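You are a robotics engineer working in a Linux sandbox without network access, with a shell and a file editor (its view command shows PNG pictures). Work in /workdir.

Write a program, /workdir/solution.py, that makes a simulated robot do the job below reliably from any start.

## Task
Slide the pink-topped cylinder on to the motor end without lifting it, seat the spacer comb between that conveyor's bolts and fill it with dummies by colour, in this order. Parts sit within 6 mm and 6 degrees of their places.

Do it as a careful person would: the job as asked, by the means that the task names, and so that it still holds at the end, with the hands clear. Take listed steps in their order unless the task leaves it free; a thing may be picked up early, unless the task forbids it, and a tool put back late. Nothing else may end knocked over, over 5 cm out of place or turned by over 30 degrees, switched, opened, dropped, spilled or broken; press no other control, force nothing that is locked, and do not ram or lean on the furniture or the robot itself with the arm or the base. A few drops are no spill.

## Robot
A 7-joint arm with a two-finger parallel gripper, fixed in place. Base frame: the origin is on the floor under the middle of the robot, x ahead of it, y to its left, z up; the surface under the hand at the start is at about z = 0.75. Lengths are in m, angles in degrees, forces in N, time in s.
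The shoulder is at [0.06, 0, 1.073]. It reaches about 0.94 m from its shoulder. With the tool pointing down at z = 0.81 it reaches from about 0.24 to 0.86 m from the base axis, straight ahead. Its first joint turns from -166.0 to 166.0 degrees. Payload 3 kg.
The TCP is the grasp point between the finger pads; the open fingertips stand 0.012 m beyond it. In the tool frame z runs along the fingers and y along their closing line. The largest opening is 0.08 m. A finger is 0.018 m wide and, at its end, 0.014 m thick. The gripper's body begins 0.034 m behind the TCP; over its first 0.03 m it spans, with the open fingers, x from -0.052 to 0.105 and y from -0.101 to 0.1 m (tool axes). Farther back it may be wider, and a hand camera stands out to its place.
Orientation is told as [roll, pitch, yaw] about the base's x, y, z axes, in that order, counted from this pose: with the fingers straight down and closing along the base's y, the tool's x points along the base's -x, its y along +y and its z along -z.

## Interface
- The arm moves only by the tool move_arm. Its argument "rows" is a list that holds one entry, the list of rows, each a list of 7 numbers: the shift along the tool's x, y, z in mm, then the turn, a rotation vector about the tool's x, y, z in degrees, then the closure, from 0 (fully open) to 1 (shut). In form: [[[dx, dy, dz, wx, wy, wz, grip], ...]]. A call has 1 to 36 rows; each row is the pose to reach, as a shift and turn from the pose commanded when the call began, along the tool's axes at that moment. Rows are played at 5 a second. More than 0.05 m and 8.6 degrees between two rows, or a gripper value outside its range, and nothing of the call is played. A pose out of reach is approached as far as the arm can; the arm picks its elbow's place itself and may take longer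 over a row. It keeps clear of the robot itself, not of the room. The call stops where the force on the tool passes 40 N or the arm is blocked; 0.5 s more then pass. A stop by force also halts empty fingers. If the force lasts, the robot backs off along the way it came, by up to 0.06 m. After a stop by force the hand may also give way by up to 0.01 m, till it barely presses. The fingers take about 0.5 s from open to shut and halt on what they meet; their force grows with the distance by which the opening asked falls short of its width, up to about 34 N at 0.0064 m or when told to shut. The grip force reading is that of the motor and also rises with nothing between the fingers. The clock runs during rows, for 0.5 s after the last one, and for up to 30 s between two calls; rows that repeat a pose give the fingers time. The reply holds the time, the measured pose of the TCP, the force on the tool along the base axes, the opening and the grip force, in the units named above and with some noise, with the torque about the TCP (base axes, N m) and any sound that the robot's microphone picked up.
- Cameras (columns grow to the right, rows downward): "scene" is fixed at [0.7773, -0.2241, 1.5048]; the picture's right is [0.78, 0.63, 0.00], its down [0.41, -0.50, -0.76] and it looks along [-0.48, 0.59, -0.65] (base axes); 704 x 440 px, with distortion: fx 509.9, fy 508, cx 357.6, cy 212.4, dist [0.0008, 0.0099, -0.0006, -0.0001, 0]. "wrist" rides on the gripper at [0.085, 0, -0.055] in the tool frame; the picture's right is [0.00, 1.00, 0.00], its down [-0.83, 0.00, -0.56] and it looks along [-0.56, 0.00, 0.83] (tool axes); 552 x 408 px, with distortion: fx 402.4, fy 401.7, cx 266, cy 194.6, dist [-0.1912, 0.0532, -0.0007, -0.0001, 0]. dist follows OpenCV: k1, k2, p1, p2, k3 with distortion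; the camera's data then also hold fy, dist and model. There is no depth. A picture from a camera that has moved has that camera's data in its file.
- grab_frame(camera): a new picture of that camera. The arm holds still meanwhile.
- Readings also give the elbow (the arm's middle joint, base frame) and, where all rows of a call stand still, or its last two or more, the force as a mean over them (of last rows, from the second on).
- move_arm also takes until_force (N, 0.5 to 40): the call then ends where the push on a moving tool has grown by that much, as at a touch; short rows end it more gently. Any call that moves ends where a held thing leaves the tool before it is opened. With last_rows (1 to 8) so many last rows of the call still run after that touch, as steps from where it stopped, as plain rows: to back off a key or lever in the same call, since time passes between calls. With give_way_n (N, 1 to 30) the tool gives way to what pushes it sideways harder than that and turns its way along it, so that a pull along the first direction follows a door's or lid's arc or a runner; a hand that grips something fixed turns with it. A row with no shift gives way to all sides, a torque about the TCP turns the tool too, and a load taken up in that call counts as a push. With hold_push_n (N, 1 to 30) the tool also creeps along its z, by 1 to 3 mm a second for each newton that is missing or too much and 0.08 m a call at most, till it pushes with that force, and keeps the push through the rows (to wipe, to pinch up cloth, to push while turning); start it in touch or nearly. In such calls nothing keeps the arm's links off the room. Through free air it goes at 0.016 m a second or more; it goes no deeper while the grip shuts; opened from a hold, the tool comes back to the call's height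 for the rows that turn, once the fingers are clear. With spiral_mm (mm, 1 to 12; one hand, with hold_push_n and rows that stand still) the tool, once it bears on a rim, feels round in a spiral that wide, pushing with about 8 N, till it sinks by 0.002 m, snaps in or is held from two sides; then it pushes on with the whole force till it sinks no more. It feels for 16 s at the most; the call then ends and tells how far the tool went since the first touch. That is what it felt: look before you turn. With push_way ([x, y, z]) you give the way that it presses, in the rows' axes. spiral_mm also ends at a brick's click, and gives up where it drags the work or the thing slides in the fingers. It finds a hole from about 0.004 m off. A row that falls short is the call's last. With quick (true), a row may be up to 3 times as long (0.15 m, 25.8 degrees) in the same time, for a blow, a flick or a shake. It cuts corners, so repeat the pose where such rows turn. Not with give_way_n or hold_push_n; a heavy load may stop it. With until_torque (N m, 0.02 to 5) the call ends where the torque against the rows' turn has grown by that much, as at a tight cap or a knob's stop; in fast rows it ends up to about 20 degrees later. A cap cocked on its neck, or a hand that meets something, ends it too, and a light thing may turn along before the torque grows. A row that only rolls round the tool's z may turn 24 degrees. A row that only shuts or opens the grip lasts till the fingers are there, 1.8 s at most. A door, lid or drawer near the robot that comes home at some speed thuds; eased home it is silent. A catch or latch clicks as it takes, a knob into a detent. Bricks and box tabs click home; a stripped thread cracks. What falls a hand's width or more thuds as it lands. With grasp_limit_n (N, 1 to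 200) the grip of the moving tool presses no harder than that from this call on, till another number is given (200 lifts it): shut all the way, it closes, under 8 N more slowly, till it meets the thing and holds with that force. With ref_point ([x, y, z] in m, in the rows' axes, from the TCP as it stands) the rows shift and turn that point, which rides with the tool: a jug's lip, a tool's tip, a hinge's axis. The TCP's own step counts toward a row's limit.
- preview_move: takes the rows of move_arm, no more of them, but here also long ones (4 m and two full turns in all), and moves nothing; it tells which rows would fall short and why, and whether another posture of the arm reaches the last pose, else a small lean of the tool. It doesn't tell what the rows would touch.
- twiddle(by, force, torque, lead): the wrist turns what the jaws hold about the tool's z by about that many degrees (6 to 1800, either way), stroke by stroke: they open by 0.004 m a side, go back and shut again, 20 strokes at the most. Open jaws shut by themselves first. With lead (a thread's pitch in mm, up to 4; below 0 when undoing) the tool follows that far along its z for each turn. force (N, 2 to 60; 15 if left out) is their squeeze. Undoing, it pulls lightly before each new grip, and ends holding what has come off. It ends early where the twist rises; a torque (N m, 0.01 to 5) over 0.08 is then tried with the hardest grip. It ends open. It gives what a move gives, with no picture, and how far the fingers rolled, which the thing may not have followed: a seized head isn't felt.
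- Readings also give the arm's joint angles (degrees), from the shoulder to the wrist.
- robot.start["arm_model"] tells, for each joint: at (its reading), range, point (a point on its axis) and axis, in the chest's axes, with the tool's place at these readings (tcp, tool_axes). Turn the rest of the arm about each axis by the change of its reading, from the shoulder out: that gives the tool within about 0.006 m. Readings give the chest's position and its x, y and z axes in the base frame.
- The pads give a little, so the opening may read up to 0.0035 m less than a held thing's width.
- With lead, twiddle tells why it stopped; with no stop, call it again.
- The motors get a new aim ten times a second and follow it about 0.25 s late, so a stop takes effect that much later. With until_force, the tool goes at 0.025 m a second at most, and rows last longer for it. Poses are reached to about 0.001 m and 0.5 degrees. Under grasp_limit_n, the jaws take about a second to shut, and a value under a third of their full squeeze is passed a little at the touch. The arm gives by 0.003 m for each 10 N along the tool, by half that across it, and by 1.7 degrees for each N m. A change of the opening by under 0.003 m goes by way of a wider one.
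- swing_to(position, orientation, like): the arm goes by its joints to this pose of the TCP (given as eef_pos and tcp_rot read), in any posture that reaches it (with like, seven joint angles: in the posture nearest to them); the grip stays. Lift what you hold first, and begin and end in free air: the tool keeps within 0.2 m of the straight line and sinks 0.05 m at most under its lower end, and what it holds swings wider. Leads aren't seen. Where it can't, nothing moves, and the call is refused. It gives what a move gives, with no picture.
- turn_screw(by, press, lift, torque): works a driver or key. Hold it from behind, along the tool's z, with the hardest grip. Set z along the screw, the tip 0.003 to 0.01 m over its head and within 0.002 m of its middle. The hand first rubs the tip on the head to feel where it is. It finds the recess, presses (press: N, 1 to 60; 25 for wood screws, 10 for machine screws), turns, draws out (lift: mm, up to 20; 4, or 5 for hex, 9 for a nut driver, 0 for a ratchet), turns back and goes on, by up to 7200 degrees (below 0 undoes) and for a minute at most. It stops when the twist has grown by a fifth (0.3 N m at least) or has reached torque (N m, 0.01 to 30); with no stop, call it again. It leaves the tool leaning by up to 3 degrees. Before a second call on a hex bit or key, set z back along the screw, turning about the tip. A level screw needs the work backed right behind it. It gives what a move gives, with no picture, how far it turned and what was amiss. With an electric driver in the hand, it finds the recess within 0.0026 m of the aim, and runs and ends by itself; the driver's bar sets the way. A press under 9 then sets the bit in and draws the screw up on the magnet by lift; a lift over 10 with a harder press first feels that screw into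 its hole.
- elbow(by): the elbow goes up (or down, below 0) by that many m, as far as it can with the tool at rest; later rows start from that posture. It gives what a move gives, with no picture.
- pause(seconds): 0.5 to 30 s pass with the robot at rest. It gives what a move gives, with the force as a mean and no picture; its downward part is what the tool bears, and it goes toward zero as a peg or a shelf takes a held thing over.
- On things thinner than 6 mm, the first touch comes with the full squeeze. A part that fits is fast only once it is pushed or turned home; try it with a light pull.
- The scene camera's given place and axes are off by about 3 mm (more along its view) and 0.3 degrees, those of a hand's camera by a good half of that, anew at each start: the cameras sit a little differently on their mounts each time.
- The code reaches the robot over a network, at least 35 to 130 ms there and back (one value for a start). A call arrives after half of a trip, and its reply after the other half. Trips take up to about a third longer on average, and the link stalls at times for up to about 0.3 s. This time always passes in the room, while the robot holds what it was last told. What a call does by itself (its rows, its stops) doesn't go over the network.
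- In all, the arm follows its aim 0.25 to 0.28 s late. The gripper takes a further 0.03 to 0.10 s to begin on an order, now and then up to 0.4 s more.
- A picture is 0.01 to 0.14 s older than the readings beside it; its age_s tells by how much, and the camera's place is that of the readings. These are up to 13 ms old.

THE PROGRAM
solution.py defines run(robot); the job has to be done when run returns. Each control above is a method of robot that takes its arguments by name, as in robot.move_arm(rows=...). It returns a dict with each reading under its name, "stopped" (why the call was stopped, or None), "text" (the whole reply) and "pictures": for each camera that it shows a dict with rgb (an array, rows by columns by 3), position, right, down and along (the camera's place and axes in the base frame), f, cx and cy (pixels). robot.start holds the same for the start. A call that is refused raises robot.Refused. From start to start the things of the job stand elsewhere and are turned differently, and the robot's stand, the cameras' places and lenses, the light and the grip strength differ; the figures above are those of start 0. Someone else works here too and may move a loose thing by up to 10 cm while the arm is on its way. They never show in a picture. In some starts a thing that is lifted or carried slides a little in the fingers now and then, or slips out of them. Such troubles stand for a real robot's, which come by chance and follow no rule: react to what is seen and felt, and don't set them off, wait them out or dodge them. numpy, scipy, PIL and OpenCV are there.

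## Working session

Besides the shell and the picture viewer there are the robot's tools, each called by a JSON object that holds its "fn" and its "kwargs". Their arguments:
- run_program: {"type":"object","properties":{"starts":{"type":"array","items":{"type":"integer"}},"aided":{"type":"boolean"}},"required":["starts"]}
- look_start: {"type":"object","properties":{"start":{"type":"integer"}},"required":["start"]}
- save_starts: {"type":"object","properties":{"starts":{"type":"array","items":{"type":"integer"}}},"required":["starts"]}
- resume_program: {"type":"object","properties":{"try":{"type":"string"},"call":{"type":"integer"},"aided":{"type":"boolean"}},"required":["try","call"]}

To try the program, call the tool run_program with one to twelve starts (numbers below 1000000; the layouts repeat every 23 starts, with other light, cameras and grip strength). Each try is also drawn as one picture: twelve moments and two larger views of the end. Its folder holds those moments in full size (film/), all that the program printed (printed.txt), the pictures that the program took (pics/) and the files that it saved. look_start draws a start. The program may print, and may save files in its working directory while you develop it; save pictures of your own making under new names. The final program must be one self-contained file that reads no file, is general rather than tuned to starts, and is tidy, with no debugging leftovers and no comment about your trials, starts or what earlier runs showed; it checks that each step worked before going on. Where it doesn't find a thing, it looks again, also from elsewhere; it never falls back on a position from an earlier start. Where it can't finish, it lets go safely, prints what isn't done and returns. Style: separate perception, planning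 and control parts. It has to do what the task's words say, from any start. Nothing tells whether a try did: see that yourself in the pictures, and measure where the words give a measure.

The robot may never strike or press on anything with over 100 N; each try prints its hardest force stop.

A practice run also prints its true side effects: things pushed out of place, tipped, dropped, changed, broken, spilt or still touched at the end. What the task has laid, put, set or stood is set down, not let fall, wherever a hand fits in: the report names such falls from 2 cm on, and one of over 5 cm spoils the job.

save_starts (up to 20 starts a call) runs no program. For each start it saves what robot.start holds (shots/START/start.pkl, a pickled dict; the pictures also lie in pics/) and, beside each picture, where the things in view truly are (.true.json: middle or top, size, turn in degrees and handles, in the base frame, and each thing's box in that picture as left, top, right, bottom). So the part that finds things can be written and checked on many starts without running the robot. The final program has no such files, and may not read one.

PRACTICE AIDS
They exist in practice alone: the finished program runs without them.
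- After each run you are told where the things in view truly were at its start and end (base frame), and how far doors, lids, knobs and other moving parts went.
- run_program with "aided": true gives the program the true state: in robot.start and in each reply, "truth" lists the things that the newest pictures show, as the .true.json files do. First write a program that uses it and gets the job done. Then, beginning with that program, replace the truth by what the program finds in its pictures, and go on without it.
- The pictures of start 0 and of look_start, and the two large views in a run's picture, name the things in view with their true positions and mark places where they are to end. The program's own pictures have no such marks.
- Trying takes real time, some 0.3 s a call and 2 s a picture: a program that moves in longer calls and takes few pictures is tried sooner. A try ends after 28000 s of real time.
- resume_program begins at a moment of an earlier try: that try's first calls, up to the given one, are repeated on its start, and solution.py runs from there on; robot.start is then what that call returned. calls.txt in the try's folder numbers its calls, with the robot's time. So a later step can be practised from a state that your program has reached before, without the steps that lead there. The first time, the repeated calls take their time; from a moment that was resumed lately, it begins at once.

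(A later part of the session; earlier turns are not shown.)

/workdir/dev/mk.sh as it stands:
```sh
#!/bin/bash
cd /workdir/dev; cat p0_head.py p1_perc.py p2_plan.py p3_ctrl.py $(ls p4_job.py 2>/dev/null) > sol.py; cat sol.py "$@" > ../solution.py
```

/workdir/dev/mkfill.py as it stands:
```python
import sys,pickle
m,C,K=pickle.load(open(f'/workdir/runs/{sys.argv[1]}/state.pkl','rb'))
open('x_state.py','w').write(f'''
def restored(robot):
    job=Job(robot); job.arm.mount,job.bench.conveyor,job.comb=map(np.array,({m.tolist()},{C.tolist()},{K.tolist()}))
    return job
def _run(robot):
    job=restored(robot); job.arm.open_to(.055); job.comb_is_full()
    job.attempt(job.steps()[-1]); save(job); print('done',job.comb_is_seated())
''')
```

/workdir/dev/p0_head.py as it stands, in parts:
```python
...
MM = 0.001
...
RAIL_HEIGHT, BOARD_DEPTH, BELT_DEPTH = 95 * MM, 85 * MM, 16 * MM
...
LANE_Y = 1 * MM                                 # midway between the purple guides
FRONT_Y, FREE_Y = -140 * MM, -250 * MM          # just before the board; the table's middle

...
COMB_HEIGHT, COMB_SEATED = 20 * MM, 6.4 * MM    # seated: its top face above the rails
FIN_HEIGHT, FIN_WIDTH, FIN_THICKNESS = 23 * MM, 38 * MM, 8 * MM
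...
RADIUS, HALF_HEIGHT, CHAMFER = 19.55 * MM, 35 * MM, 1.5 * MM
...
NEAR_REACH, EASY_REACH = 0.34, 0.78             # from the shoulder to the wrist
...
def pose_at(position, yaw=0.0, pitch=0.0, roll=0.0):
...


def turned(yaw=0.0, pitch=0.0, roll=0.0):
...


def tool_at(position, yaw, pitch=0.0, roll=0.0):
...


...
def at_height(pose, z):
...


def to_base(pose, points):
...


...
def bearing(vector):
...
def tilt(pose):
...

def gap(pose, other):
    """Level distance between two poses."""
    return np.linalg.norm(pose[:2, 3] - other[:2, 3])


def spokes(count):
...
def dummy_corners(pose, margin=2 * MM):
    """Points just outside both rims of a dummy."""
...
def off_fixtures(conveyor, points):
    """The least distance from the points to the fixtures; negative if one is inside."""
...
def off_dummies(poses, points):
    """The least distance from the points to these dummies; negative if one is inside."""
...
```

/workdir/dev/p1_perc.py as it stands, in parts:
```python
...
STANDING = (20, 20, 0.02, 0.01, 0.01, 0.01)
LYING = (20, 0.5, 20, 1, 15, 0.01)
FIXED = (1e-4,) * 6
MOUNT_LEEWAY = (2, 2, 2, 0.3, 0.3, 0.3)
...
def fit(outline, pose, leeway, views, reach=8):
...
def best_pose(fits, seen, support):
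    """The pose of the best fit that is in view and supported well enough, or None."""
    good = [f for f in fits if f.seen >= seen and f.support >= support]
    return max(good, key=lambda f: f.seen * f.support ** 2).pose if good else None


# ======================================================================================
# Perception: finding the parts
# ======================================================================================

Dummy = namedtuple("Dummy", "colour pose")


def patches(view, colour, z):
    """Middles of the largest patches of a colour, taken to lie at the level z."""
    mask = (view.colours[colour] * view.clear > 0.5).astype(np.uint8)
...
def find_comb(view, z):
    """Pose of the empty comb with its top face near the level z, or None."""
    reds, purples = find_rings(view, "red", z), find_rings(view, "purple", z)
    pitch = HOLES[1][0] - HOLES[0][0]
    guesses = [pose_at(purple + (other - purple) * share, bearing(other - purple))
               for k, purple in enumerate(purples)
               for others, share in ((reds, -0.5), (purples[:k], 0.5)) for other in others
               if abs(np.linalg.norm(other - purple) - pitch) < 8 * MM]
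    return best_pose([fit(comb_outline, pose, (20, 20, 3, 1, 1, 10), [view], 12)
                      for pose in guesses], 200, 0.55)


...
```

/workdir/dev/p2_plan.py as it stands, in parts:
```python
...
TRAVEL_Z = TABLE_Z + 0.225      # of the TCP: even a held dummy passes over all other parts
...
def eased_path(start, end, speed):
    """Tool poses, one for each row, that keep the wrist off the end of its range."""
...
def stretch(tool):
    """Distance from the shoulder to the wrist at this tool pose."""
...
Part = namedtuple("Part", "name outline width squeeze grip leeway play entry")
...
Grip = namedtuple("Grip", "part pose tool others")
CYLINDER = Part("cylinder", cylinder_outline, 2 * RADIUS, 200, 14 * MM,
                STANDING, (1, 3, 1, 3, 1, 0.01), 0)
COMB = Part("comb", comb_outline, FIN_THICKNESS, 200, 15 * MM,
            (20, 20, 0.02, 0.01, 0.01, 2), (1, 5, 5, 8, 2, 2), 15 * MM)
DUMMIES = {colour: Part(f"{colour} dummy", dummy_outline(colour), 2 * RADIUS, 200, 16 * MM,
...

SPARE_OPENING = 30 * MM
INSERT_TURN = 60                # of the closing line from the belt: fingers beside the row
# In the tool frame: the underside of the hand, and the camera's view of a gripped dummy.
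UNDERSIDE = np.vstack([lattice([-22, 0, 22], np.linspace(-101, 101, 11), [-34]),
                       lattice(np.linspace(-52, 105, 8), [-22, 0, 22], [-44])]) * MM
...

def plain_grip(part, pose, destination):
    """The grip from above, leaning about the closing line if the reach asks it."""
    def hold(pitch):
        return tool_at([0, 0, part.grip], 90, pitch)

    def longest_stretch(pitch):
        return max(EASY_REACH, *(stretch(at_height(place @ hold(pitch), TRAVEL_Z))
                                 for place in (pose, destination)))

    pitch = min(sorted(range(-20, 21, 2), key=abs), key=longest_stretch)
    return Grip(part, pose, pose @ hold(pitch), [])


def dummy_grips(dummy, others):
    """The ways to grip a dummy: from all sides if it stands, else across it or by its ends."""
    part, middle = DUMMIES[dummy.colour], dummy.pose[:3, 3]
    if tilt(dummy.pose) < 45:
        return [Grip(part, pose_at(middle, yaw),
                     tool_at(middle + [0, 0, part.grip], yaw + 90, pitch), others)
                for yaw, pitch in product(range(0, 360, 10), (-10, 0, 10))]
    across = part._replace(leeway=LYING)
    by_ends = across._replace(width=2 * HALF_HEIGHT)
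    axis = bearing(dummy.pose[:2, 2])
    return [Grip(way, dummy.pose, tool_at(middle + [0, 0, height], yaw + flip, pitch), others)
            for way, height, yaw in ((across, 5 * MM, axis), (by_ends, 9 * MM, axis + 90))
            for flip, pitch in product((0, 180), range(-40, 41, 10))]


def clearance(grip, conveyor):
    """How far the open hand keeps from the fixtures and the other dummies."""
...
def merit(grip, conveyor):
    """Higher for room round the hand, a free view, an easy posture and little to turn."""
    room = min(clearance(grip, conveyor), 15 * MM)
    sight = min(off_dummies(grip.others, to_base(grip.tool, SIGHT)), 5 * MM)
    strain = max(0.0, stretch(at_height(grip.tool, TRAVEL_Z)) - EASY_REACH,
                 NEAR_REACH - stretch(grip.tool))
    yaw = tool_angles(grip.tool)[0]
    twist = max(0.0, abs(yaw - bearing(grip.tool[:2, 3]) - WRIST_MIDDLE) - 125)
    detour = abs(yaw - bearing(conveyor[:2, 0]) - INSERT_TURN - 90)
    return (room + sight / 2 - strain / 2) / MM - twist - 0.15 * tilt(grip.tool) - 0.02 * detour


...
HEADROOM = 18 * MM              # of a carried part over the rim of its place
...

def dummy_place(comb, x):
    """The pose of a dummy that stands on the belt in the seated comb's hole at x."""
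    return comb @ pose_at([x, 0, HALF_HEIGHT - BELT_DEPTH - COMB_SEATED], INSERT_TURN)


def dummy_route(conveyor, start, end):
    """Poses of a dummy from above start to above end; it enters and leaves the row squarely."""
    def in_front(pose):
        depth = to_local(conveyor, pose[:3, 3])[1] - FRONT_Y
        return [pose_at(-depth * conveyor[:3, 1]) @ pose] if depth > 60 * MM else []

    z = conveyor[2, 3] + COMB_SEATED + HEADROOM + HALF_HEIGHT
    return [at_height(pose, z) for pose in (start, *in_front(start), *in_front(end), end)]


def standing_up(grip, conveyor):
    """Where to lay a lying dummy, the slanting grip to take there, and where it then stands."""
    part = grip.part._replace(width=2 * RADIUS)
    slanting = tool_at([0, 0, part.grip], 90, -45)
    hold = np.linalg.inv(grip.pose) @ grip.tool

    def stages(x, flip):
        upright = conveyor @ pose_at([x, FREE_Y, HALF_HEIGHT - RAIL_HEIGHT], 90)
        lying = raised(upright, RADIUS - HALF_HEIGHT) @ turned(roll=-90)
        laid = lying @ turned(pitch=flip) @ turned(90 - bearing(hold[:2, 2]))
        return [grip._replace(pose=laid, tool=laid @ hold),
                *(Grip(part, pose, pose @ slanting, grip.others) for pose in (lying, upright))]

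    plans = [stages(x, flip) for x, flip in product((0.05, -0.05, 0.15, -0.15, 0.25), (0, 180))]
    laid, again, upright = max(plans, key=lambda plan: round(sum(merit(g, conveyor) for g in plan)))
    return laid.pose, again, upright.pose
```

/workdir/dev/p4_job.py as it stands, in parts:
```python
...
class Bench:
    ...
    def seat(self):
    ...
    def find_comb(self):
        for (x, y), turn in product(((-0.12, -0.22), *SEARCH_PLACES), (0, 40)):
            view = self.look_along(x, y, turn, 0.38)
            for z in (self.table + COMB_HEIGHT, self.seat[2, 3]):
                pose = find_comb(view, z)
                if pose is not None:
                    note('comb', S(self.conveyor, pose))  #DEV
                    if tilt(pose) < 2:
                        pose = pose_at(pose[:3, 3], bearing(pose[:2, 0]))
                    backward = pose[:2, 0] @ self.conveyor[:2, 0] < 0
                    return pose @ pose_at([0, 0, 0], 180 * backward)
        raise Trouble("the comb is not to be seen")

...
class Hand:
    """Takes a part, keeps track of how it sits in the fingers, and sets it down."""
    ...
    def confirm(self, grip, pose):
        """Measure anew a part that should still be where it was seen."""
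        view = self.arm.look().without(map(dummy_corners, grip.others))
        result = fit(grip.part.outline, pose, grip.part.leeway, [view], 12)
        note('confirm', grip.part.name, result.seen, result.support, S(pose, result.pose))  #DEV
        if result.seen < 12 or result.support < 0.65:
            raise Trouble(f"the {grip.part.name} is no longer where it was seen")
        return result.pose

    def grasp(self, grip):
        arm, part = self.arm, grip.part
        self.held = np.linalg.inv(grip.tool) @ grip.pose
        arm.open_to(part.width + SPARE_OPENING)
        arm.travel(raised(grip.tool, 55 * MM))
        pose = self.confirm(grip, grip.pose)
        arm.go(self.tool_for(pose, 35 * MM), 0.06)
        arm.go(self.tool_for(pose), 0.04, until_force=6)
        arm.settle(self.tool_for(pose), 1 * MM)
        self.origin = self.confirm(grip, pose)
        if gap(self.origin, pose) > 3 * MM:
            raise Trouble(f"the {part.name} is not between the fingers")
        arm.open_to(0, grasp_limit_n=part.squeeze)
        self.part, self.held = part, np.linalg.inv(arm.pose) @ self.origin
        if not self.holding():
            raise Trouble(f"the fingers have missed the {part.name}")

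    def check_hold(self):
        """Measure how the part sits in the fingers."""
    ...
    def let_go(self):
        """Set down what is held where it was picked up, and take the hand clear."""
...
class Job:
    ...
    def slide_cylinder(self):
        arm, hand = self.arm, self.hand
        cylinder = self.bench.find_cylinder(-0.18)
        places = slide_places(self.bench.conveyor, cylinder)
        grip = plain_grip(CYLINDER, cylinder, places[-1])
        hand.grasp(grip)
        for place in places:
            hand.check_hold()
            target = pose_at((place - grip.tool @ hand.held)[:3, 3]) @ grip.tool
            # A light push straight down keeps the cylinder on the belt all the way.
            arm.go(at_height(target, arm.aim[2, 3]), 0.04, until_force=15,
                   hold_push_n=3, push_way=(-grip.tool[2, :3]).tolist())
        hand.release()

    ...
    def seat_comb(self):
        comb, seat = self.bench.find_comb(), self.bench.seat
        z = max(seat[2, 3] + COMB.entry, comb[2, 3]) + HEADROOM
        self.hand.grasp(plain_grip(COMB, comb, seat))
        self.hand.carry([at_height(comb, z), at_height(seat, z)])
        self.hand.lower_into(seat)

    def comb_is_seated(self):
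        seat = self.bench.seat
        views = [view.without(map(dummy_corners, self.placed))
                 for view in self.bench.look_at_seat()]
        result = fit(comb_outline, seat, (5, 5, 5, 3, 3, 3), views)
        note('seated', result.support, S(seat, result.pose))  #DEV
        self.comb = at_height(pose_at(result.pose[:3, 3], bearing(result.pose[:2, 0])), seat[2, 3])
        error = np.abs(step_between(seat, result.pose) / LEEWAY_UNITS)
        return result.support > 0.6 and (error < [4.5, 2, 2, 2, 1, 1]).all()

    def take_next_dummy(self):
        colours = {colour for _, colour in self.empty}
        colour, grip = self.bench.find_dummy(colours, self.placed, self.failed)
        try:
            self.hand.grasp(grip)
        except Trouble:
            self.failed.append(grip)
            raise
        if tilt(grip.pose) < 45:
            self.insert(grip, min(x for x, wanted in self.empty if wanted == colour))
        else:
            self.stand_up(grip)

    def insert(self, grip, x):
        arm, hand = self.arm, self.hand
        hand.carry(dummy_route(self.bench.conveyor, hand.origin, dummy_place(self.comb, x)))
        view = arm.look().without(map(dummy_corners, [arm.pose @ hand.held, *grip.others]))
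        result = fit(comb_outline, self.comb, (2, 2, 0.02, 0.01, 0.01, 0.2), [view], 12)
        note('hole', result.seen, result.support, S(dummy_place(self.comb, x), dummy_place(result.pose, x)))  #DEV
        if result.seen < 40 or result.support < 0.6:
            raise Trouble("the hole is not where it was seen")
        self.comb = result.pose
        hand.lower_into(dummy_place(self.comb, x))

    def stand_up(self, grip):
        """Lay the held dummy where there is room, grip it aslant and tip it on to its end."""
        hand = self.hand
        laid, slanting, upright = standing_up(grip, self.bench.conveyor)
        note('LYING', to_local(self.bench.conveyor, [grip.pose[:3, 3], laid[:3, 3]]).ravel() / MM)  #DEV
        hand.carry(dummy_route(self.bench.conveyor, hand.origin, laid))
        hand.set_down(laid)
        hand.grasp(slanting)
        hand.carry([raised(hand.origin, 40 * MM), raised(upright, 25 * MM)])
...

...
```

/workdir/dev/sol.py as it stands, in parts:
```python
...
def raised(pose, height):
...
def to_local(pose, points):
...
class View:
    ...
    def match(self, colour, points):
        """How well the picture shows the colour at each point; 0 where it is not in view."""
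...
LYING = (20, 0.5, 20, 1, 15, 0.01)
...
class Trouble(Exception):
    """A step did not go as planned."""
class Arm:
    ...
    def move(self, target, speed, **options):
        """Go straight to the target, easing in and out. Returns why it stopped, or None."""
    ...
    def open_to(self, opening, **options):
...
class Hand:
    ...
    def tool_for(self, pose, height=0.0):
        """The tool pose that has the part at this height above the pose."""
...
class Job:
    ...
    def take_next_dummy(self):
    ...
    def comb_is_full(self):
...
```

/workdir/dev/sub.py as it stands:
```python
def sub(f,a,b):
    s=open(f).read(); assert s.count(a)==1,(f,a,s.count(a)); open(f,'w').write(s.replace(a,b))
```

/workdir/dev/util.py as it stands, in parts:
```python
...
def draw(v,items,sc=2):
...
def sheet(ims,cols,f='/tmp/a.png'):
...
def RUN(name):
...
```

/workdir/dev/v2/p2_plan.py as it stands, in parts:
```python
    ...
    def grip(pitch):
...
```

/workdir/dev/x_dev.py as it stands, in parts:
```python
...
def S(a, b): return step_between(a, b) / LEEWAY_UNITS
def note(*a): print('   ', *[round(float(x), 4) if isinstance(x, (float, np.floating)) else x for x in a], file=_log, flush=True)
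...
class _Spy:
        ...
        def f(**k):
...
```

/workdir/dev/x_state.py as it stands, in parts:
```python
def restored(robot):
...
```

```bash
cd /workdir/dev && python - <<'E'
from sub import sub
sub('p0_head.py','''def gap(pose, other):''','''def levelled(pose, limit=90.0):
    """The pose without its tilt, if that is under the limit."""
    return pose_at(pose[:3, 3], bearing(pose[:2, 0])) if tilt(pose) < limit else pose


def gap(pose, other):''')
sub('p1_perc.py','''LYING = (20, 0.5, 20, 1, 15, 0.01)
''','''LYING = (20, 2, 20, 5, 15, 0.01)
LEANING = (20, 20, 10, 10, 10, 10)
''')
sub('p1_perc.py','''    return max(good, key=lambda f: f.seen * f.support ** 2).pose if good else None
''','''    return max(good, key=lambda f: f.seen * f.support ** 2).pose if good else None


def refit(outline, pose, leeway, view):
    """The pose of a part that should be at this pose or close by, or None."""
    fits = [fit(outline, pose, leeway, [view], 12)]
    if fits[0].support < 0.8:
        fits += [fit(outline, pose_at(shift) @ pose, leeway, [view], 12)
                 for shift in (*spokes(6) * 6 * MM, *spokes(12) * 13 * MM)]
    note('confirm', fits[0].seen, fits[0].support, max(f.support for f in fits), S(pose, max(fits, key=lambda f: f.support).pose))  #DEV
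    return best_pose(fits, 12, 0.65)
''')
sub('p1_perc.py','''    """Pose of the empty comb with its top face near the level z, or None."""''','''    """Pose of the empty comb, flat or leaning, with its top face near the level z, or None."""''')
sub('p1_perc.py','''    return best_pose([fit(comb_outline, pose, (20, 20, 3, 1, 1, 10), [view], 12)
                      for pose in guesses], 200, 0.55)
''','''    flat = [fit(comb_outline, pose, (20, 20, 3, 1, 1, 10), [view], 12).pose for pose in guesses]
    return best_pose([fit(comb_outline, pose, LEANING, [view]) for pose in flat], 200, 0.55)
''')
sub('p2_plan.py','''COMB = Part("comb", comb_outline, FIN_THICKNESS, 200, 15 * MM,
            (20, 20, 0.02, 0.01, 0.01, 2), (1, 5, 5, 8, 2, 2), 15 * MM)''','''COMB = Part("comb", comb_outline, FIN_THICKNESS, 200, 15 * MM,
            LEANING, (1, 5, 5, 8, 2, 2), 15 * MM)''')
sub('p2_plan.py','''def plain_grip(part, pose, destination):
    """The grip from above, leaning about the closing line if the reach asks it."""
    def hold(pitch):
        return tool_at([0, 0, part.grip], 90, pitch)

    def longest_stretch(pitch):
        return max(EASY_REACH, *(stretch(at_height(place @ hold(pitch), TRAVEL_Z))
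                                 for place in (pose, destination)))

    pitch = min(sorted(range(-20, 21, 2), key=abs), key=longest_stretch)
    return Grip(part, pose, pose @ hold(pitch), [])
''','''def plain_grip(part, pose, destination, conveyor):
    """The grip from above, leaning about the closing line if the room or the reach asks it."""
    def cost(hold):
        room = min(off_fixtures(conveyor, to_base(pose @ hold, UNDERSIDE)), 3 * MM)
        reach = max(stretch(at_height(place @ hold, TRAVEL_Z)) for place in (pose, destination))
        return max(reach, EASY_REACH) - 10 * room

    holds = [tool_at([0, 0, part.grip], 90, pitch) for pitch in sorted(range(-20, 21, 2), key=abs)]
    return Grip(part, pose, pose @ min(holds, key=cost), [])
''')
sub('p4_job.py','plain_grip(CYLINDER, cylinder, places[-1])','plain_grip(CYLINDER, cylinder, places[-1], self.bench.conveyor)')
sub('p4_job.py','''plain_grip(COMB, comb, seat))
        self.hand.carry([at_height(comb, z), at_height(seat, z)])''','''plain_grip(COMB, comb, seat, self.bench.conveyor))
        self.hand.carry([at_height(levelled(comb), z), at_height(seat, z)])''')
sub('p4_job.py','''            for z in (self.table + COMB_HEIGHT, self.seat[2, 3]):''','''            for z in self.table + COMB_HEIGHT + np.arange(4) * 35 * MM:''')
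sub('p4_job.py','''                    if tilt(pose) < 2:
                        pose = pose_at(pose[:3, 3], bearing(pose[:2, 0]))
                    backward = pose[:2, 0] @ self.conveyor[:2, 0] < 0
                    return pose @ pose_at([0, 0, 0], 180 * backward)''','''                    backward = pose[:2, 0] @ self.conveyor[:2, 0] < 0
                    return levelled(pose, 2) @ turned(180 * backward)''')
sub('p4_job.py','''        result = fit(grip.part.outline, pose, grip.part.leeway, [view], 12)
        note('confirm', grip.part.name, result.seen, result.support, S(pose, result.pose))  #DEV
        if result.seen < 12 or result.support < 0.65:
            raise Trouble(f"the {grip.part.name} is no longer where it was seen")
        return result.pose
''','''        pose = refit(grip.part.outline, pose, grip.part.leeway, view)
        if pose is None:
            raise Trouble(f"the {grip.part.name} is no longer where it was seen")
        return levelled(pose, 1.2)
''')
sub('p4_job.py','''at_height(pose_at(result.pose[:3, 3], bearing(result.pose[:2, 0])), seat[2, 3])''','''at_height(levelled(result.pose), seat[2, 3])''')
E
grep -n "cyl \[" ../runs/032_start20/log.txt | head -3; awk '/cyl \[/{c++} c==2 && /^[0-9]/{print $1; exit}' ../runs/032_start20/log.txt
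cat > x_probe.py <<'E'

def _run(robot):
    job=restored(robot); hand=job.hand; arm=job.arm; C=job.bench.conveyor
    drops=[(-140,-128,0),(-90,-105,25),(-50,-62,8),(-25,-30,-5),(-6,-7,0),(-60,-80,50)]
    real=Hand.carry
    def carry(self,route):
        if drops and len(route)==2:
            x,y,yaw=drops.pop(0); note('NOTE drop',x,y,yaw)
            real(self,[route[0],at_height(C@pose_at([x*MM,y*MM,0],yaw),route[1][2,3])])
            arm.open_to(.024); raise Trouble('forced drop')
        real(self,route)
    Hand.carry=carry
    for _ in range(14):
        try: job.seat_comb(); print('seated',job.comb_is_seated()); break
        except Trouble as t:
            note('TROUBLE',t); hand.let_go()
            if 'not to be seen' in str(t): break
E
python mkfill.py 032_start20; ./mk.sh x_dev.py x_state.py x_probe.py
```

```text
29:    cyl [-214.36    3.86   19.  ]
59:    cyl [206.56   2.39  19.  ]
279:    cyl [206.75   2.38  19.  ]
50
```

{"fn": "resume_program", "kwargs": {"try": "032_start20", "call": 50}}

```text
start 20: the program ran to its end; ended at 214 s after 81 calls; force stops 0; side effects: none; picture: runs/033_start20/film.png
truly, at the start (base frame, m): pink-topped cylinder middle [0.467, 0.664, 0.864], turned -45.0 degrees; spacer comb middle [0.406, 0.415, 0.771], turned -67.0 degrees; red dummy middle [0.605, 0.214, 0.785], turned -18.0 degrees; purple dummy middle [0.562, 0.287, 0.785], turned -75.0 degrees; purple dummy middle [0.699, 0.237, 0.785], turned 61.0 degrees; red dummy middle [0.698, 0.121, 0.785], turned 131.0 degrees
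truly, at the end (base frame, m): pink-topped cylinder middle [0.764, 0.365, 0.864], turned -45.0 degrees; spacer comb middle [0.468, 0.416, 0.771], turned -14.0 degrees; red dummy middle [0.605, 0.214, 0.785], turned -18.0 degrees; purple dummy middle [0.54, 0.248, 0.785], turned -64.0 degrees; purple dummy middle [0.699, 0.237, 0.785], turned 61.0 degrees; red dummy middle [0.698, 0.121, 0.785], turned 131.0 degrees
truly, parts that move: power switch turns from -11 (shut) to 11 (open) degrees: 11 at the start, 11 to 11 on the way, 11 at the end; front belt selector turns from -45 (shut) to 45 (open) degrees: 0 at the start, 0 to 0 on the way, 0 at the end; rear belt selector turns from -45 (shut) to 45 (open) degrees: 0 at the start, 0 to 0 on the way, 0 at the end; jog button slides from 0 (shut) to 3 (open) mm: -0 at the start, -0 to -0 on the way, -0 at the end; front idler wheel turns from 0 (shut) to 360 (open) degrees: 0 at the start, 0 to 0 on the way, 0 at the end; rear idler wheel turns from 0 (shut) to 360 (open) degrees: 0 at the start, 0 to 0 on the way, 0 at the end; front drive wheel turns from 0 (shut) to 360 (open) degrees: 0 at the start, 0 to 0 on the way, 0 at the end; speed dial turns from 0 (shut) to 180 (open) degrees: 90 at the start, 90 to 90 on the way, 90 at the end
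```

```bash
cd /workdir/dev && cat > ev.py <<'E'
import re,sys,glob
for r in glob.glob(f'../runs/{sys.argv[1]}*'):
  L=open(r+'/log.txt').read().split('\n'); n=0; print(r)
  for l in L:
    if l[:1].isdigit():
        n=int(l.split()[0])
        if 'left the' in l or ' swin ' in l: print(re.sub(r'F \[.*\] w ','w ',l)[:110])
    elif re.match(r'\s+(dummies|choice|TROUBLE|LYING|SLID|NOTE|comb|lowered)',l) or (re.match(r'\s+(confirm)',l) and float(l.split()[2])<0.8) or (re.match(r'\s+(hold)',l) and float(l[:l.index('[')].split()[-1])<0.7): print(n,re.sub(r'\s+',' ',l.strip().replace('array','').replace('.,',',').replace("'",''))[:120])
E
python ev.py 033
```

```text
../runs/033_start20
3 comb [ -82.24 -215.29 -74.77 -0.49 0.28 -21.49]
12 NOTE drop -140 -128 0
17 TROUBLE forced drop
21 comb [-136.52 -134.09 -68.47 8.14 0.2 1.33]
30 NOTE drop -90 -105 25
35 TROUBLE forced drop
39 comb [-122.28 -272.38 -74.83 -0.32 0.29 -36.85]
48 NOTE drop -50 -62 8
55 TROUBLE forced drop
81 TROUBLE the comb is not to be seen
```

```bash
cd /workdir/dev && cat > t14.py <<'E'
from util import *
g,C,K=RUN(sys.argv[1]); ns=[int(a) for a in sys.argv[2:]]
ns=[min(n for n in g.P if n>=a) for a in ns]
sheet([draw(g(n),[],1) for n in ns],3)
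E
python t14.py 033_start20 21 39 56 60 64 68
```

```text
(no output)
```

View /tmp/a.png

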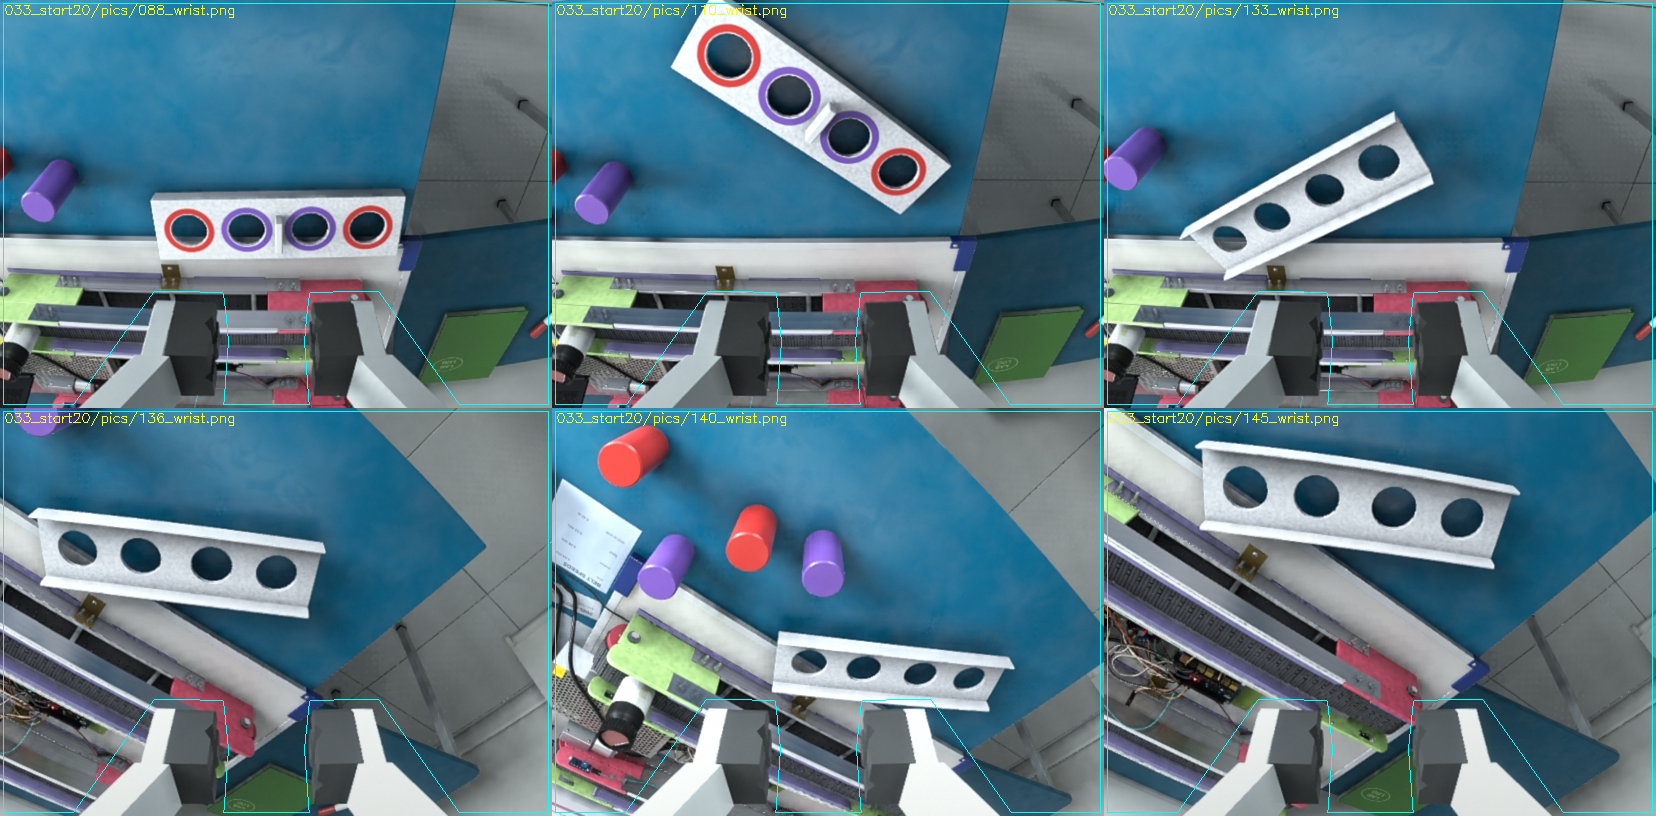

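```bash
cd /workdir/dev && python - <<'E'
from sub import sub
sub('p2_plan.py','''def dummy_place(comb, x):''','''def comb_route(comb, seat):
    """Poses of the comb up to above its seat. A fall across the conveyor's edge would turn it
    over, so it crosses that edge squarely."""
    x, y, _ = to_local(seat, comb[:3, 3])
    z = max(seat[2, 3] + COMB.entry, comb[2, 3]) + HEADROOM
    stops = ([x, y, 0], [np.clip(x, -0.15, 0), 0, 0], [0, 0, 0])
    return [at_height(pose, z) for pose in (levelled(comb), *(seat @ pose_at(s) for s in stops))]


def dummy_place(comb, x):''')
sub('p4_job.py','''        z = max(seat[2, 3] + COMB.entry, comb[2, 3]) + HEADROOM
''','')
sub('p4_job.py','''carry([at_height(levelled(comb), z), at_height(seat, z)])''','''carry(comb_route(self.hand.origin, seat))''')
E
cat > x_probe.py <<'E'

def _run(robot):
    job=restored(robot); hand=job.hand; arm=job.arm; C=job.bench.conveyor
    drops=[(-130,-96,0),(-130,-25,0),(-130,-5,0),(-70,0,0),(-15,0,0),(-3,-8,2),(0,0,0)]
    real=Hand.carry
    def carry(self,route):
        if drops and len(route)==4:
            x,y,yaw=drops.pop(0); note('NOTE drop',x,y,yaw)
            real(self,[route[0],at_height(C@pose_at([x*MM,y*MM,0],yaw),route[1][2,3])])
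            arm.open_to(.024); raise Trouble('forced drop')
        real(self,route)
    Hand.carry=carry
    for _ in range(14):
        try: job.seat_comb(); print('seated',job.comb_is_seated()); break
        except Trouble as t:
            note('TROUBLE',t); hand.let_go()
            if 'not to be seen' in str(t): break
E
./mk.sh x_dev.py x_state.py x_probe.py
```

```text
(no output)
```

{"fn": "resume_program", "kwargs": {"try": "032_start20", "call": 50}}

```text
start 20: the program ran to its end; ended at 302 s after 145 calls; force stops 0; side effects: none; picture: runs/034_start20/film.png
truly, at the start (base frame, m): pink-topped cylinder middle [0.467, 0.664, 0.864], turned -45.0 degrees; spacer comb middle [0.406, 0.415, 0.771], turned -67.0 degrees; red dummy middle [0.605, 0.214, 0.785], turned -18.0 degrees; purple dummy middle [0.562, 0.287, 0.785], turned -75.0 degrees; purple dummy middle [0.699, 0.237, 0.785], turned 61.0 degrees; red dummy middle [0.698, 0.121, 0.785], turned 131.0 degrees
truly, at the end (base frame, m): pink-topped cylinder middle [0.764, 0.365, 0.864], turned -45.0 degrees; spacer comb middle [0.489, 0.427, 0.772], turned -30.0 degrees; red dummy middle [0.605, 0.214, 0.785], turned -18.0 degrees; purple dummy middle [0.529, 0.242, 0.77], turned -55.0 degrees; purple dummy middle [0.699, 0.237, 0.785], turned 61.0 degrees; red dummy middle [0.698, 0.121, 0.785], turned 131.0 degrees
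truly, parts that move: front idler wheel turns from 0 (shut) to 360 (open) degrees: 0 at the start, 0 to 0 on the way, 0 at the end; front drive wheel turns from 0 (shut) to 360 (open) degrees: 0 at the start, 0 to 0 on the way, 0 at the end; rear idler wheel turns from 0 (shut) to 360 (open) degrees: 0 at the start, 0 to 0 on the way, 0 at the end; rear drive wheel turns from 0 (shut) to 360 (open) degrees: 0 at the start, 0 to 0 on the way, 0 at the end; power switch turns from -11 (shut) to 11 (open) degrees: 11 at the start, 11 to 11 on the way, 11 at the end; front belt selector turns from -45 (shut) to 45 (open) degrees: 0 at the start, 0 to 0 on the way, 0 at the end; rear belt selector turns from -45 (shut) to 45 (open) degrees: 0 at the start, 0 to 0 on the way, 0 at the end; speed dial turns from 0 (shut) to 180 (open) degrees: 90 at the start, 90 to 90 on the way, 90 at the end
```

```bash
cd /workdir/dev && python ev.py 034
```

```text
../runs/034_start20
3 comb [ -82.28 -215.33 -74.71 -0.48 0.23 -21.52]
12 NOTE drop -130 -96 0
17 TROUBLE forced drop
21 comb [-131.8 -103.02 -68.25 8.43 0.35 4.86]
30 NOTE drop -130 -25 0
35 TROUBLE forced drop
41 comb [-130.79 -24.34 4.57 -2.43 0.32 0.56]
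50 NOTE drop -130 -5 0
55 TROUBLE forced drop
61 comb [-128.9 0.61 11.59 2.18 0.4 -0.14]
71 NOTE drop -70 0 0
76 TROUBLE forced drop
82 comb [-70.43 -0.08 10.1 1.56 1.45 -0.22]
91 NOTE drop -15 0 0
96 TROUBLE forced drop
100 comb [-13.48 3.68 6.03 0.49 -0.58 178.78]
109 NOTE drop -3 -8 2
114 TROUBLE forced drop
145 TROUBLE the comb is not to be seen
```

```bash
cd /workdir/dev && sed -n '/^107 /,/^118 /p' ../runs/034_start20/log.txt | sed -e 's/J \[[^]]*\]//' | cut -c1-170; python t14.py 034_start20 108 113 118
```

```text
107 move 2  t 242.1 [608.2 520.3 868.2] [-0.3, 0.0, 45.0] F [-0.2, -0.2, -0.1] T [0.0, 0.01, 0.03] w 0.0379 0.1   
108 grab_frame
    confirm 198 1.0 1.0 [-0.04  0.16 -0.08  0.42  1.12 -0.02]
109 move 3 {'grasp_limit_n': 200} t 243.6 [608.2 520.4 868.4] [0.1, 0.0, 45.0] F [1.0, -0.1, 0.9] T [0.19, 0.17, -0.01] w 0.0075 32.9   
    NOTE drop -3 -8 2
110 move 4  t 245.0 [608.  520.3 899.2] [-0.3, 0.1, 45.0] F [0.9, 0.5, -0.7] T [-0.02, -0.01, -0.02] w 0.0075 32.8   
111 grab_frame
    hold 0.0075 187 0.9786 [-0.14 -0.37 -0.11 -0.    0.   -0.33]
112 move 2  t 246.2 [610.6 507.5 899.2] [0.0, -0.2, 47.5] F [0.6, 0.7, -0.5] T [0.0, 0.04, -0.01] w 0.0075 33.0   
113 grab_frame
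    hold 0.0075 187 0.9786 [-0.14  0.05  0.58 -0.    0.   -0.07]
114 move 3  t 247.7 [610.6 507.5 899.9] [0.1, -0.2, 47.5] F [-0.4, -0.3, -0.4] T [-0.01, 0.02, -0.01] w 0.024 0.0   
    TROUBLE forced drop
115 move 3  t 248.9 [610.6 507.5 899.9] [0.1, -0.2, 47.5] F [-0.3, 0.4, 0.3] T [0.03, 0.0, 0.01] w 0.024 0.0   
116 move 6  t 250.7 [611.3 506.9 974.3] [0.0, -0.2, 47.5] F [0.1, 0.5, 0.2] T [-0.03, -0.04, 0.02] w 0.024 0.1   
117 move 16  t 254.5 [ 286.4  347.9 1085. ] [0.1, 0.0, 45.3] F [0.1, 0.0, 0.1] T [0.01, -0.02, -0.04] w 0.024 0.2   
118 grab_frame
```

View /tmp/a.png

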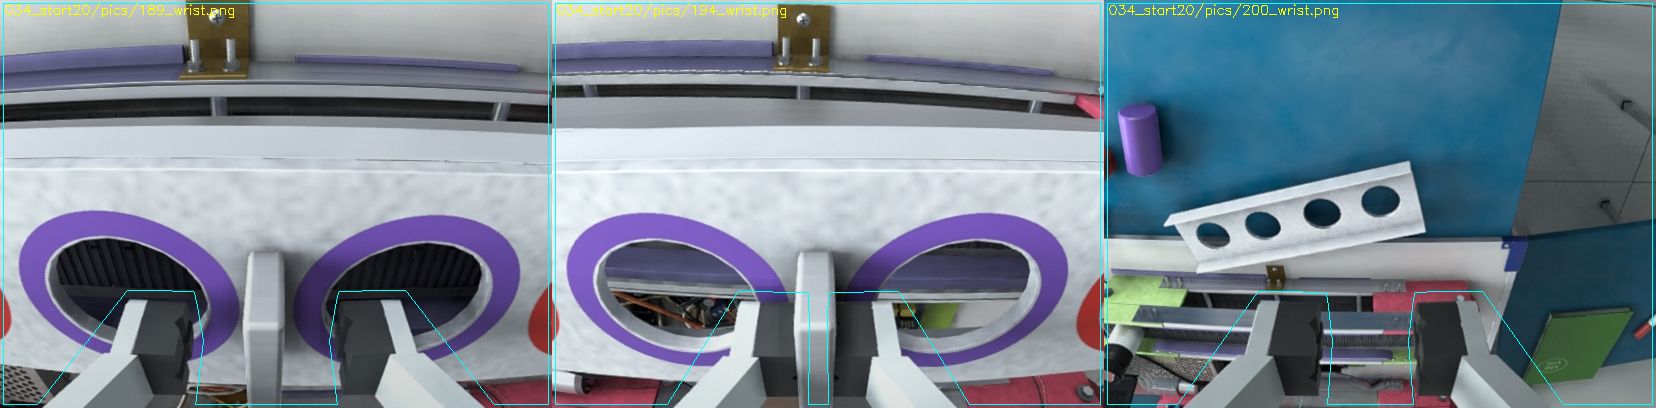

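```bash
cd /workdir/dev && grep -B1 -m1 "seated" ../runs/032_start20/log.txt | head -1
cat > x_probe.py <<'E'

def _run(robot):
    job=restored(robot); hand=job.hand; arm=job.arm; C=job.bench.conveyor
    drops=DROPS
    real=Job.insert
    def insert(self,grip,x):
        if drops:
            x,y,z,yaw,t=drops.pop(0); note('NOTE drop',x,y,z,yaw,t)
            P=C@pose_at([x*MM,y*MM,0.06],yaw)@turned(roll=t)
            hand.carry([at_height(hand.origin,P[2,3]),P])
            if z<60: arm.move(hand.tool_for(raised(P,z*MM-.06)),.05,until_force=5)
            arm.open_to(.06); raise Trouble('forced drop')
        real(self,grip,x)
    Job.insert=insert; bad=0
    for _ in range(30):
        try:
            job.take_next_dummy(); bad=0
            if not drops and (job.comb_is_full() or len(job.empty)<4): break
        except Trouble as t:
            note('TROUBLE',t); hand.let_go(); bad+='forced' not in str(t)
            if bad>3: break
_bg=best_grip
def best_grip(dummies,*a):
    C=a[-1]; odd=[d for d in dummies if tilt(d.pose)>45 or to_local(C,d.pose[:3,3])[1]>-.12]
    return _bg(odd or dummies,a[0],a[1]+[d.pose for d in dummies if odd and not any(d is o for o in odd)],*a[2:])
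DROPS=[(-60,-100,60,0,0),(-80,-70,60,0,0),(-37,-25,60,60,0),(-70,0,60,60,0),(-60,-48,60,60,0),(-60,-112,-20,0,-30)]
E
./mk.sh x_dev.py x_state.py x_probe.py
```

```text
76 grab_frame
```

{"fn": "resume_program", "kwargs": {"try": "032_start20", "call": 76}}

```text
start 20: the program ran to its end; ended at 395 s after 126 calls; force stops 0; side effects: dummy1 on the floor; picture: runs/035_start20/film.png
truly, at the start (base frame, m): pink-topped cylinder middle [0.467, 0.664, 0.864], turned -45.0 degrees; spacer comb middle [0.406, 0.415, 0.771], turned -67.0 degrees; red dummy middle [0.605, 0.214, 0.785], turned -18.0 degrees; purple dummy middle [0.562, 0.287, 0.785], turned -75.0 degrees; purple dummy middle [0.699, 0.237, 0.785], turned 61.0 degrees; red dummy middle [0.698, 0.121, 0.785], turned 131.0 degrees
truly, at the end (base frame, m): pink-topped cylinder middle [0.764, 0.365, 0.864], turned -45.0 degrees; spacer comb middle [0.616, 0.51, 0.852], turned -45.0 degrees; red dummy middle [0.605, 0.214, 0.785], turned -18.0 degrees; purple dummy middle [0.038, 0.326, 0.02], turned -173.0 degrees; purple dummy middle [0.517, 0.525, 0.796], turned 6.0 degrees; red dummy middle [0.698, 0.121, 0.785], turned 131.0 degrees
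truly, parts that move: front idler wheel turns from 0 (shut) to 360 (open) degrees: 0 at the start, 0 to 0 on the way, 0 at the end; front drive wheel turns from 0 (shut) to 360 (open) degrees: 0 at the start, 0 to 0 on the way, 0 at the end; rear drive wheel turns from 0 (shut) to 360 (open) degrees: 0 at the start, 0 to 0 on the way, 0 at the end; rear idler wheel turns from 0 (shut) to 360 (open) degrees: 0 at the start, 0 to 0 on the way, 0 at the end; power switch turns from -11 (shut) to 11 (open) degrees: 11 at the start, 11 to 11 on the way, 11 at the end; front belt selector turns from -45 (shut) to 45 (open) degrees: 0 at the start, 0 to 0 on the way, 0 at the end; rear belt selector turns from -45 (shut) to 45 (open) degrees: 0 at the start, 0 to 0 on the way, 0 at the end; jog button slides from 0 (shut) to 3 (open) mm: -0 at the start, -0 to -0 on the way, -0 at the end
```

```bash
cd /workdir/dev && sed -i 's/\[:120\]/[:150]/' ev.py; python ev.py 035 | sed -e 's/purple/p/g' -e 's/[()]//g'
```

```text
../runs/035_start20
5 dummies [red, [ 201, -218, -60.], 0, p, [ 119, -196, -60.], 0, p, [ 252, -135, -60.], 0, red, [ 332, -217, -60.], 0]
5 choice p 0.0391 [100. 0. 0.] 0.025 17.3993
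14 NOTE drop -60 -100 60 0 0
19 TROUBLE forced drop
25 dummies [red, [ 201, -218, -60.], 0, p, [ 252, -136, -60.], 0, red, [ 332, -217, -60.], 0]
25 choice p 0.0391 [100. 0. 0.] 0.015 17.398
34 NOTE drop -80 -70 60 0 0
39 TROUBLE forced drop
46 dummies [red, [ 202, -217, -60.], 0, red, [ 332, -217, -60.], 0, p, [-81, -59, -50.], 0]
51 dummies [p, [-81, -59, -50.], 0]
55 dummies [red, [ 202, -218, -60.], 0, red, [ 333, -217, -60.], 0, p, [-82, -60, -50.], 0]
59 dummies [p, [-81, -59, -50.], 0]
63 dummies [p, [-81, -59, -50.], 0, red, [ 200, -218, -60.], 0]
63 TROUBLE no p or red dummy is to be seen and reached
69 dummies [red, [ 201, -218, -60.], 0, red, [ 332, -217, -60.], 0, p, [-81, -59, -50.], 0]
74 dummies [p, [-80, -59, -50.], 0]
78 dummies [red, [ 333, -217, -60.], 0, red, [ 202, -218, -60.], 0, p, [-81, -60, -50.], 0]
82 dummies [p, [-81, -59, -50.], 0]
86 dummies [p, [-81, -58, -50.], 0, red, [ 200, -218, -60.], 0]
86 TROUBLE no p or red dummy is to be seen and reached
90 dummies [red, [ 201, -218, -60.], 0, red, [ 332, -217, -60.], 0, p, [-81, -59, -50.], 0]
94 dummies [p, [-80, -59, -50.], 0]
98 dummies [red, [ 202, -218, -60.], 0, red, [ 333, -217, -60.], 0, p, [-81, -59, -50.], 0]
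102 dummies [p, [-81, -59, -50.], 0]
106 dummies [p, [-81, -59, -50.], 0, red, [ 200, -218, -60.], 0]
106 TROUBLE no p or red dummy is to be seen and reached
110 dummies [red, [ 201, -218, -60.], 0, red, [ 332, -217, -60.], 0, p, [-81, -59, -50.], 0]
114 dummies [p, [-81, -59, -50.], 0]
118 dummies [red, [ 333, -217, -60.], 0, red, [ 202, -218, -60.], 0, p, [-81, -60, -50.], 0]
122 dummies [p, [-81, -59, -50.], 0]
126 dummies [p, [-81, -58, -50.], 0, red, [ 200, -217, -60.], 0]
126 TROUBLE no p or red dummy is to be seen and reached
```

```bash
cd /workdir/dev && python - <<'E'
from sub import sub
s=open('p2_plan.py').read()
a=s.index('def dummy_route'); b=s.index('def standing_up')
s=s[:a]+'''def dummy_route(grip, end, conveyor):
    """Poses of a gripped dummy up to above `end`.

    It keeps low over the table where the way is free, so that a fall would be a short one,
    and it enters and leaves the row squarely.
    """
    low = conveyor[2, 3] - BOARD_DEPTH + HEADROOM + HALF_HEIGHT
    high = conveyor[2, 3] + COMB_SEATED + HEADROOM + HALF_HEIGHT
    hold = np.linalg.inv(grip.pose) @ grip.tool

    def way_out(pose, z):
        depth = to_local(conveyor, pose[:3, 3])[1] - FRONT_Y
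        if depth < 40 * MM:
            return [at_height(pose, z)]
        front = pose_at(-depth * conveyor[:3, 1]) @ pose
        return [at_height(pose, high), *(at_height(front, h) for h in sorted({z, high})[::-1])]

    def room(tool):
        return min(clearance(grip._replace(tool=tool), conveyor),
                   off_dummies(grip.others, dummy_corners(tool @ np.linalg.inv(hold), 8 * MM)))

    first, last = (way_out(pose, low)[-1] @ hold for pose in (grip.pose, end))
    level = low if min(map(room, eased_path(first, last, 0.05))) > 3 * MM else high
    return way_out(grip.pose, level) + way_out(end, level)[::-1]


'''+s[b:]
open('p2_plan.py','w').write(s)
sub('p0_head.py','-140 * MM, -250 * MM','-150 * MM, -250 * MM')
sub('p2_plan.py','''                     tool_at(middle + [0, 0, part.grip], yaw + 90, pitch), others)
                for yaw, pitch in product(range(0, 360, 10), (-10, 0, 10))]''','''                     tool_at(middle + [0, 0, height], yaw + 90, pitch), others)
                for yaw, pitch, height
                in product(range(0, 360, 10), (-10, 0, 10), (part.grip, SHALLOW_GRIP))]''')
sub('p2_plan.py','''SPARE_OPENING = 30 * MM
''','''SPARE_OPENING = 30 * MM
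SHALLOW_GRIP = 28 * MM          # of a standing dummy, where the hand cannot get down further
''')
sub('p2_plan.py','''    """Higher for room round the hand, a free view, an easy posture and little to turn."""
    room = min(clearance(grip, conveyor), 15 * MM)
''','''    """Higher for room, a deep hold, a free view, an easy posture and little to turn."""
    room = min(clearance(grip, conveyor), 15 * MM) - (grip.tool - grip.pose)[2, 3]
''')
sub('p4_job.py','''dummy_route(self.bench.conveyor, hand.origin, dummy_place(self.comb, x))''','''dummy_route(grip, dummy_place(self.comb, x), self.bench.conveyor)''')
sub('p4_job.py','''dummy_route(self.bench.conveyor, hand.origin, laid)''','''dummy_route(grip, laid, self.bench.conveyor)''')
sub('p4_job.py','''    def grasp(self, grip):
''','''    def grasp(self, grip):
        """Take the grip as planned, adjusted to where the part is. Returns it as taken."""
''')
sub('p4_job.py','''            raise Trouble(f"the fingers have missed the {part.name}")
''','''            raise Trouble(f"the fingers have missed the {part.name}")
        return grip._replace(pose=self.origin, tool=arm.pose)
''')
sub('p4_job.py','''            self.hand.grasp(grip)
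        except''','''            grip = self.hand.grasp(grip)
        except''')
E
sed -i 's/^DROPS=.*/DROPS=[(-37,-25,60,60,0),(-70,0,60,60,0),(-60,-118,-42,0,-40),(-60,-48,60,60,0)]/' x_probe.py
python - <<'E'
s=open('/workdir/dev/x_probe.py').read()
s=s.replace("job=restored(robot);","job=restored(robot); job.arm.open_to(.06);")
open('/workdir/dev/x_probe.py','w').write(s)
E
./mk.sh x_dev.py x_state.py x_probe.py; python t13.py 029_start9 | head -9
```

```text
029_start9 heading -45 [0.51 0.55]
-100  -60    NONE       .         .         .         .         .         .         .        NONE  
-100  -70 E-30 c 3     NONE       .         .         .         .         .        NONE   A-10 c 5 
-100  -85 E-30 c10  E-30 c 8     NONE   A-30 c 1  A-20 c 8  A-30 c 8     NONE      NONE   A-10 c12 
-100 -120 E +0 c10      .         .         .         .         .         .         .     A +0 c16 
-100 -130 E +0 c16  E +0 c 6      .         .         .         .         .     E +0 c 6  A +0 c26 
-100 -140 E +0 c16  E+10 c14  E +0 c 6  A +0 c12  A +0 c12  A +0 c12  A +0 c 2  E+10 c14  A +0 c23 
-100 -160 E +0 c16  E +0 c16  A +0 c12  A +0 c12  A +0 c12  A +0 c12  A +0 c12  E +0 c16  A +0 c18 
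-100 -350 A +0 c12  A +0 c12  E +0 c16  E +0 c16  E +0 c16  A +0 c12  A +0 c12  A +0 c12  A +0 c38 
```

{"fn": "resume_program", "kwargs": {"try": "035_start20", "call": 118}}

```text
start 20: the program ran to its end; ended at 404 s after 112 calls; force stops 0; side effects: dummy1 on the floor; picture: runs/036_start20/film.png
truly, at the start (base frame, m): pink-topped cylinder middle [0.467, 0.664, 0.864], turned -45.0 degrees; spacer comb middle [0.406, 0.415, 0.771], turned -67.0 degrees; red dummy middle [0.605, 0.214, 0.785], turned -18.0 degrees; purple dummy middle [0.562, 0.287, 0.785], turned -75.0 degrees; purple dummy middle [0.699, 0.237, 0.785], turned 61.0 degrees; red dummy middle [0.698, 0.121, 0.785], turned 131.0 degrees
truly, at the end (base frame, m): spacer comb middle [0.616, 0.511, 0.852], turned -45.0 degrees; red dummy middle [0.521, 0.499, 0.781], turned -46.0 degrees; purple dummy middle [0.574, 0.568, 0.887], turned 29.0 degrees; front idler wheel middle [0.446, 0.672, 0.801], turned to 0.0 degrees (shut 0.0, open 360.0); control lead middle [0.86, 0.383, 0.788]; rear idler wheel middle [0.618, 0.857, 0.801], turned to 0.0 degrees (shut 0.0, open 360.0)
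truly, parts that move: front idler wheel turns from 0 (shut) to 360 (open) degrees: 0 at the start, 0 to 0 on the way, 0 at the end; rear drive wheel turns from 0 (shut) to 360 (open) degrees: 0 at the start, 0 to 0 on the way, 0 at the end; rear idler wheel turns from 0 (shut) to 360 (open) degrees: 0 at the start, 0 to 0 on the way, 0 at the end; front belt selector turns from -45 (shut) to 45 (open) degrees: 0 at the start, 0 to 0 on the way, 0 at the end; power switch turns from -11 (shut) to 11 (open) degrees: 11 at the start, 11 to 11 on the way, 11 at the end; rear belt selector turns from -45 (shut) to 45 (open) degrees: 0 at the start, 0 to 0 on the way, 0 at the end; jog button slides from 0 (shut) to 3 (open) mm: -0 at the start, -0 to -0 on the way, -0 at the end; speed dial turns from 0 (shut) to 180 (open) degrees: 90 at the start, 90 to 90 on the way, 90 at the end
```

```bash
cd /workdir/dev && python ev.py 036 | sed -e 's/purple/p/g' -e 's/[()]//g' -e 's/red, \[ [23][0-9]*, -21[0-9], -60.\], 0,* *//g'
```

```text
../runs/036_start20
7 dummies [p, [-81, -59, -50.], 0]
7 choice p 0.0391 [50. 0. 0.] 0.0002 -26.3509
18 NOTE drop -37 -25 60 60 0
24 TROUBLE forced drop
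30 dummies [p, [-37, -33, 41.], 0]
30 choice p 0.0391 [130. 0. 0.] 0.0187 1.0007
39 NOTE drop -70 0 60 60 0
44 TROUBLE forced drop
50 dummies [p, [-80, 9, 27.], 90]
50 choice p 0.0391 [87.05 0. 0. ] 0.0124 9.5192
55 confirm 130 0.1077 0.3538 [ -3.65 -0.78 1.7 2.66 -15.9 -0.05]
55 TROUBLE the p dummy is no longer where it was seen
60 dummies [p, [-80, 8, 27.], 90]
60 choice p 0.07 [177.59 0. 0. ] 0.0169 7.0489
64 confirm 124 0.1774 0.2698 [-3.63 -0.55 6.58 1.89 -6.99 -0.01]
64 TROUBLE the p dummy is no longer where it was seen
70 dummies []
70 choice red 0.0391 [110. 0. 0.] 0.025 1.4007
81 NOTE drop -60 -118 -42 0 -40
85 SLID 1.0 57 1.0 [-1.27 1.91 1.73 0.12 0.21 0. ]
87 TROUBLE forced drop
93 dummies [red, [-60, -74, -66.], 87, p, [-78, 20, 27.], 89]
93 choice p 0.07 [ -5.59 -10. 0. ] 0.0149 4.7077
98 confirm 124 0.0806 0.1769 [ -4.56 2.8 -10.33 9.82 -14.8 -0.11]
98 TROUBLE the p dummy is no longer where it was seen
103 dummies [red, [-59, -75, -65.], 89, ]
103 choice red 0.0391 [ 43.11 -30. 0. ] 0.0089 0.6887
111 TROUBLE the red dummy is not between the fingers
```

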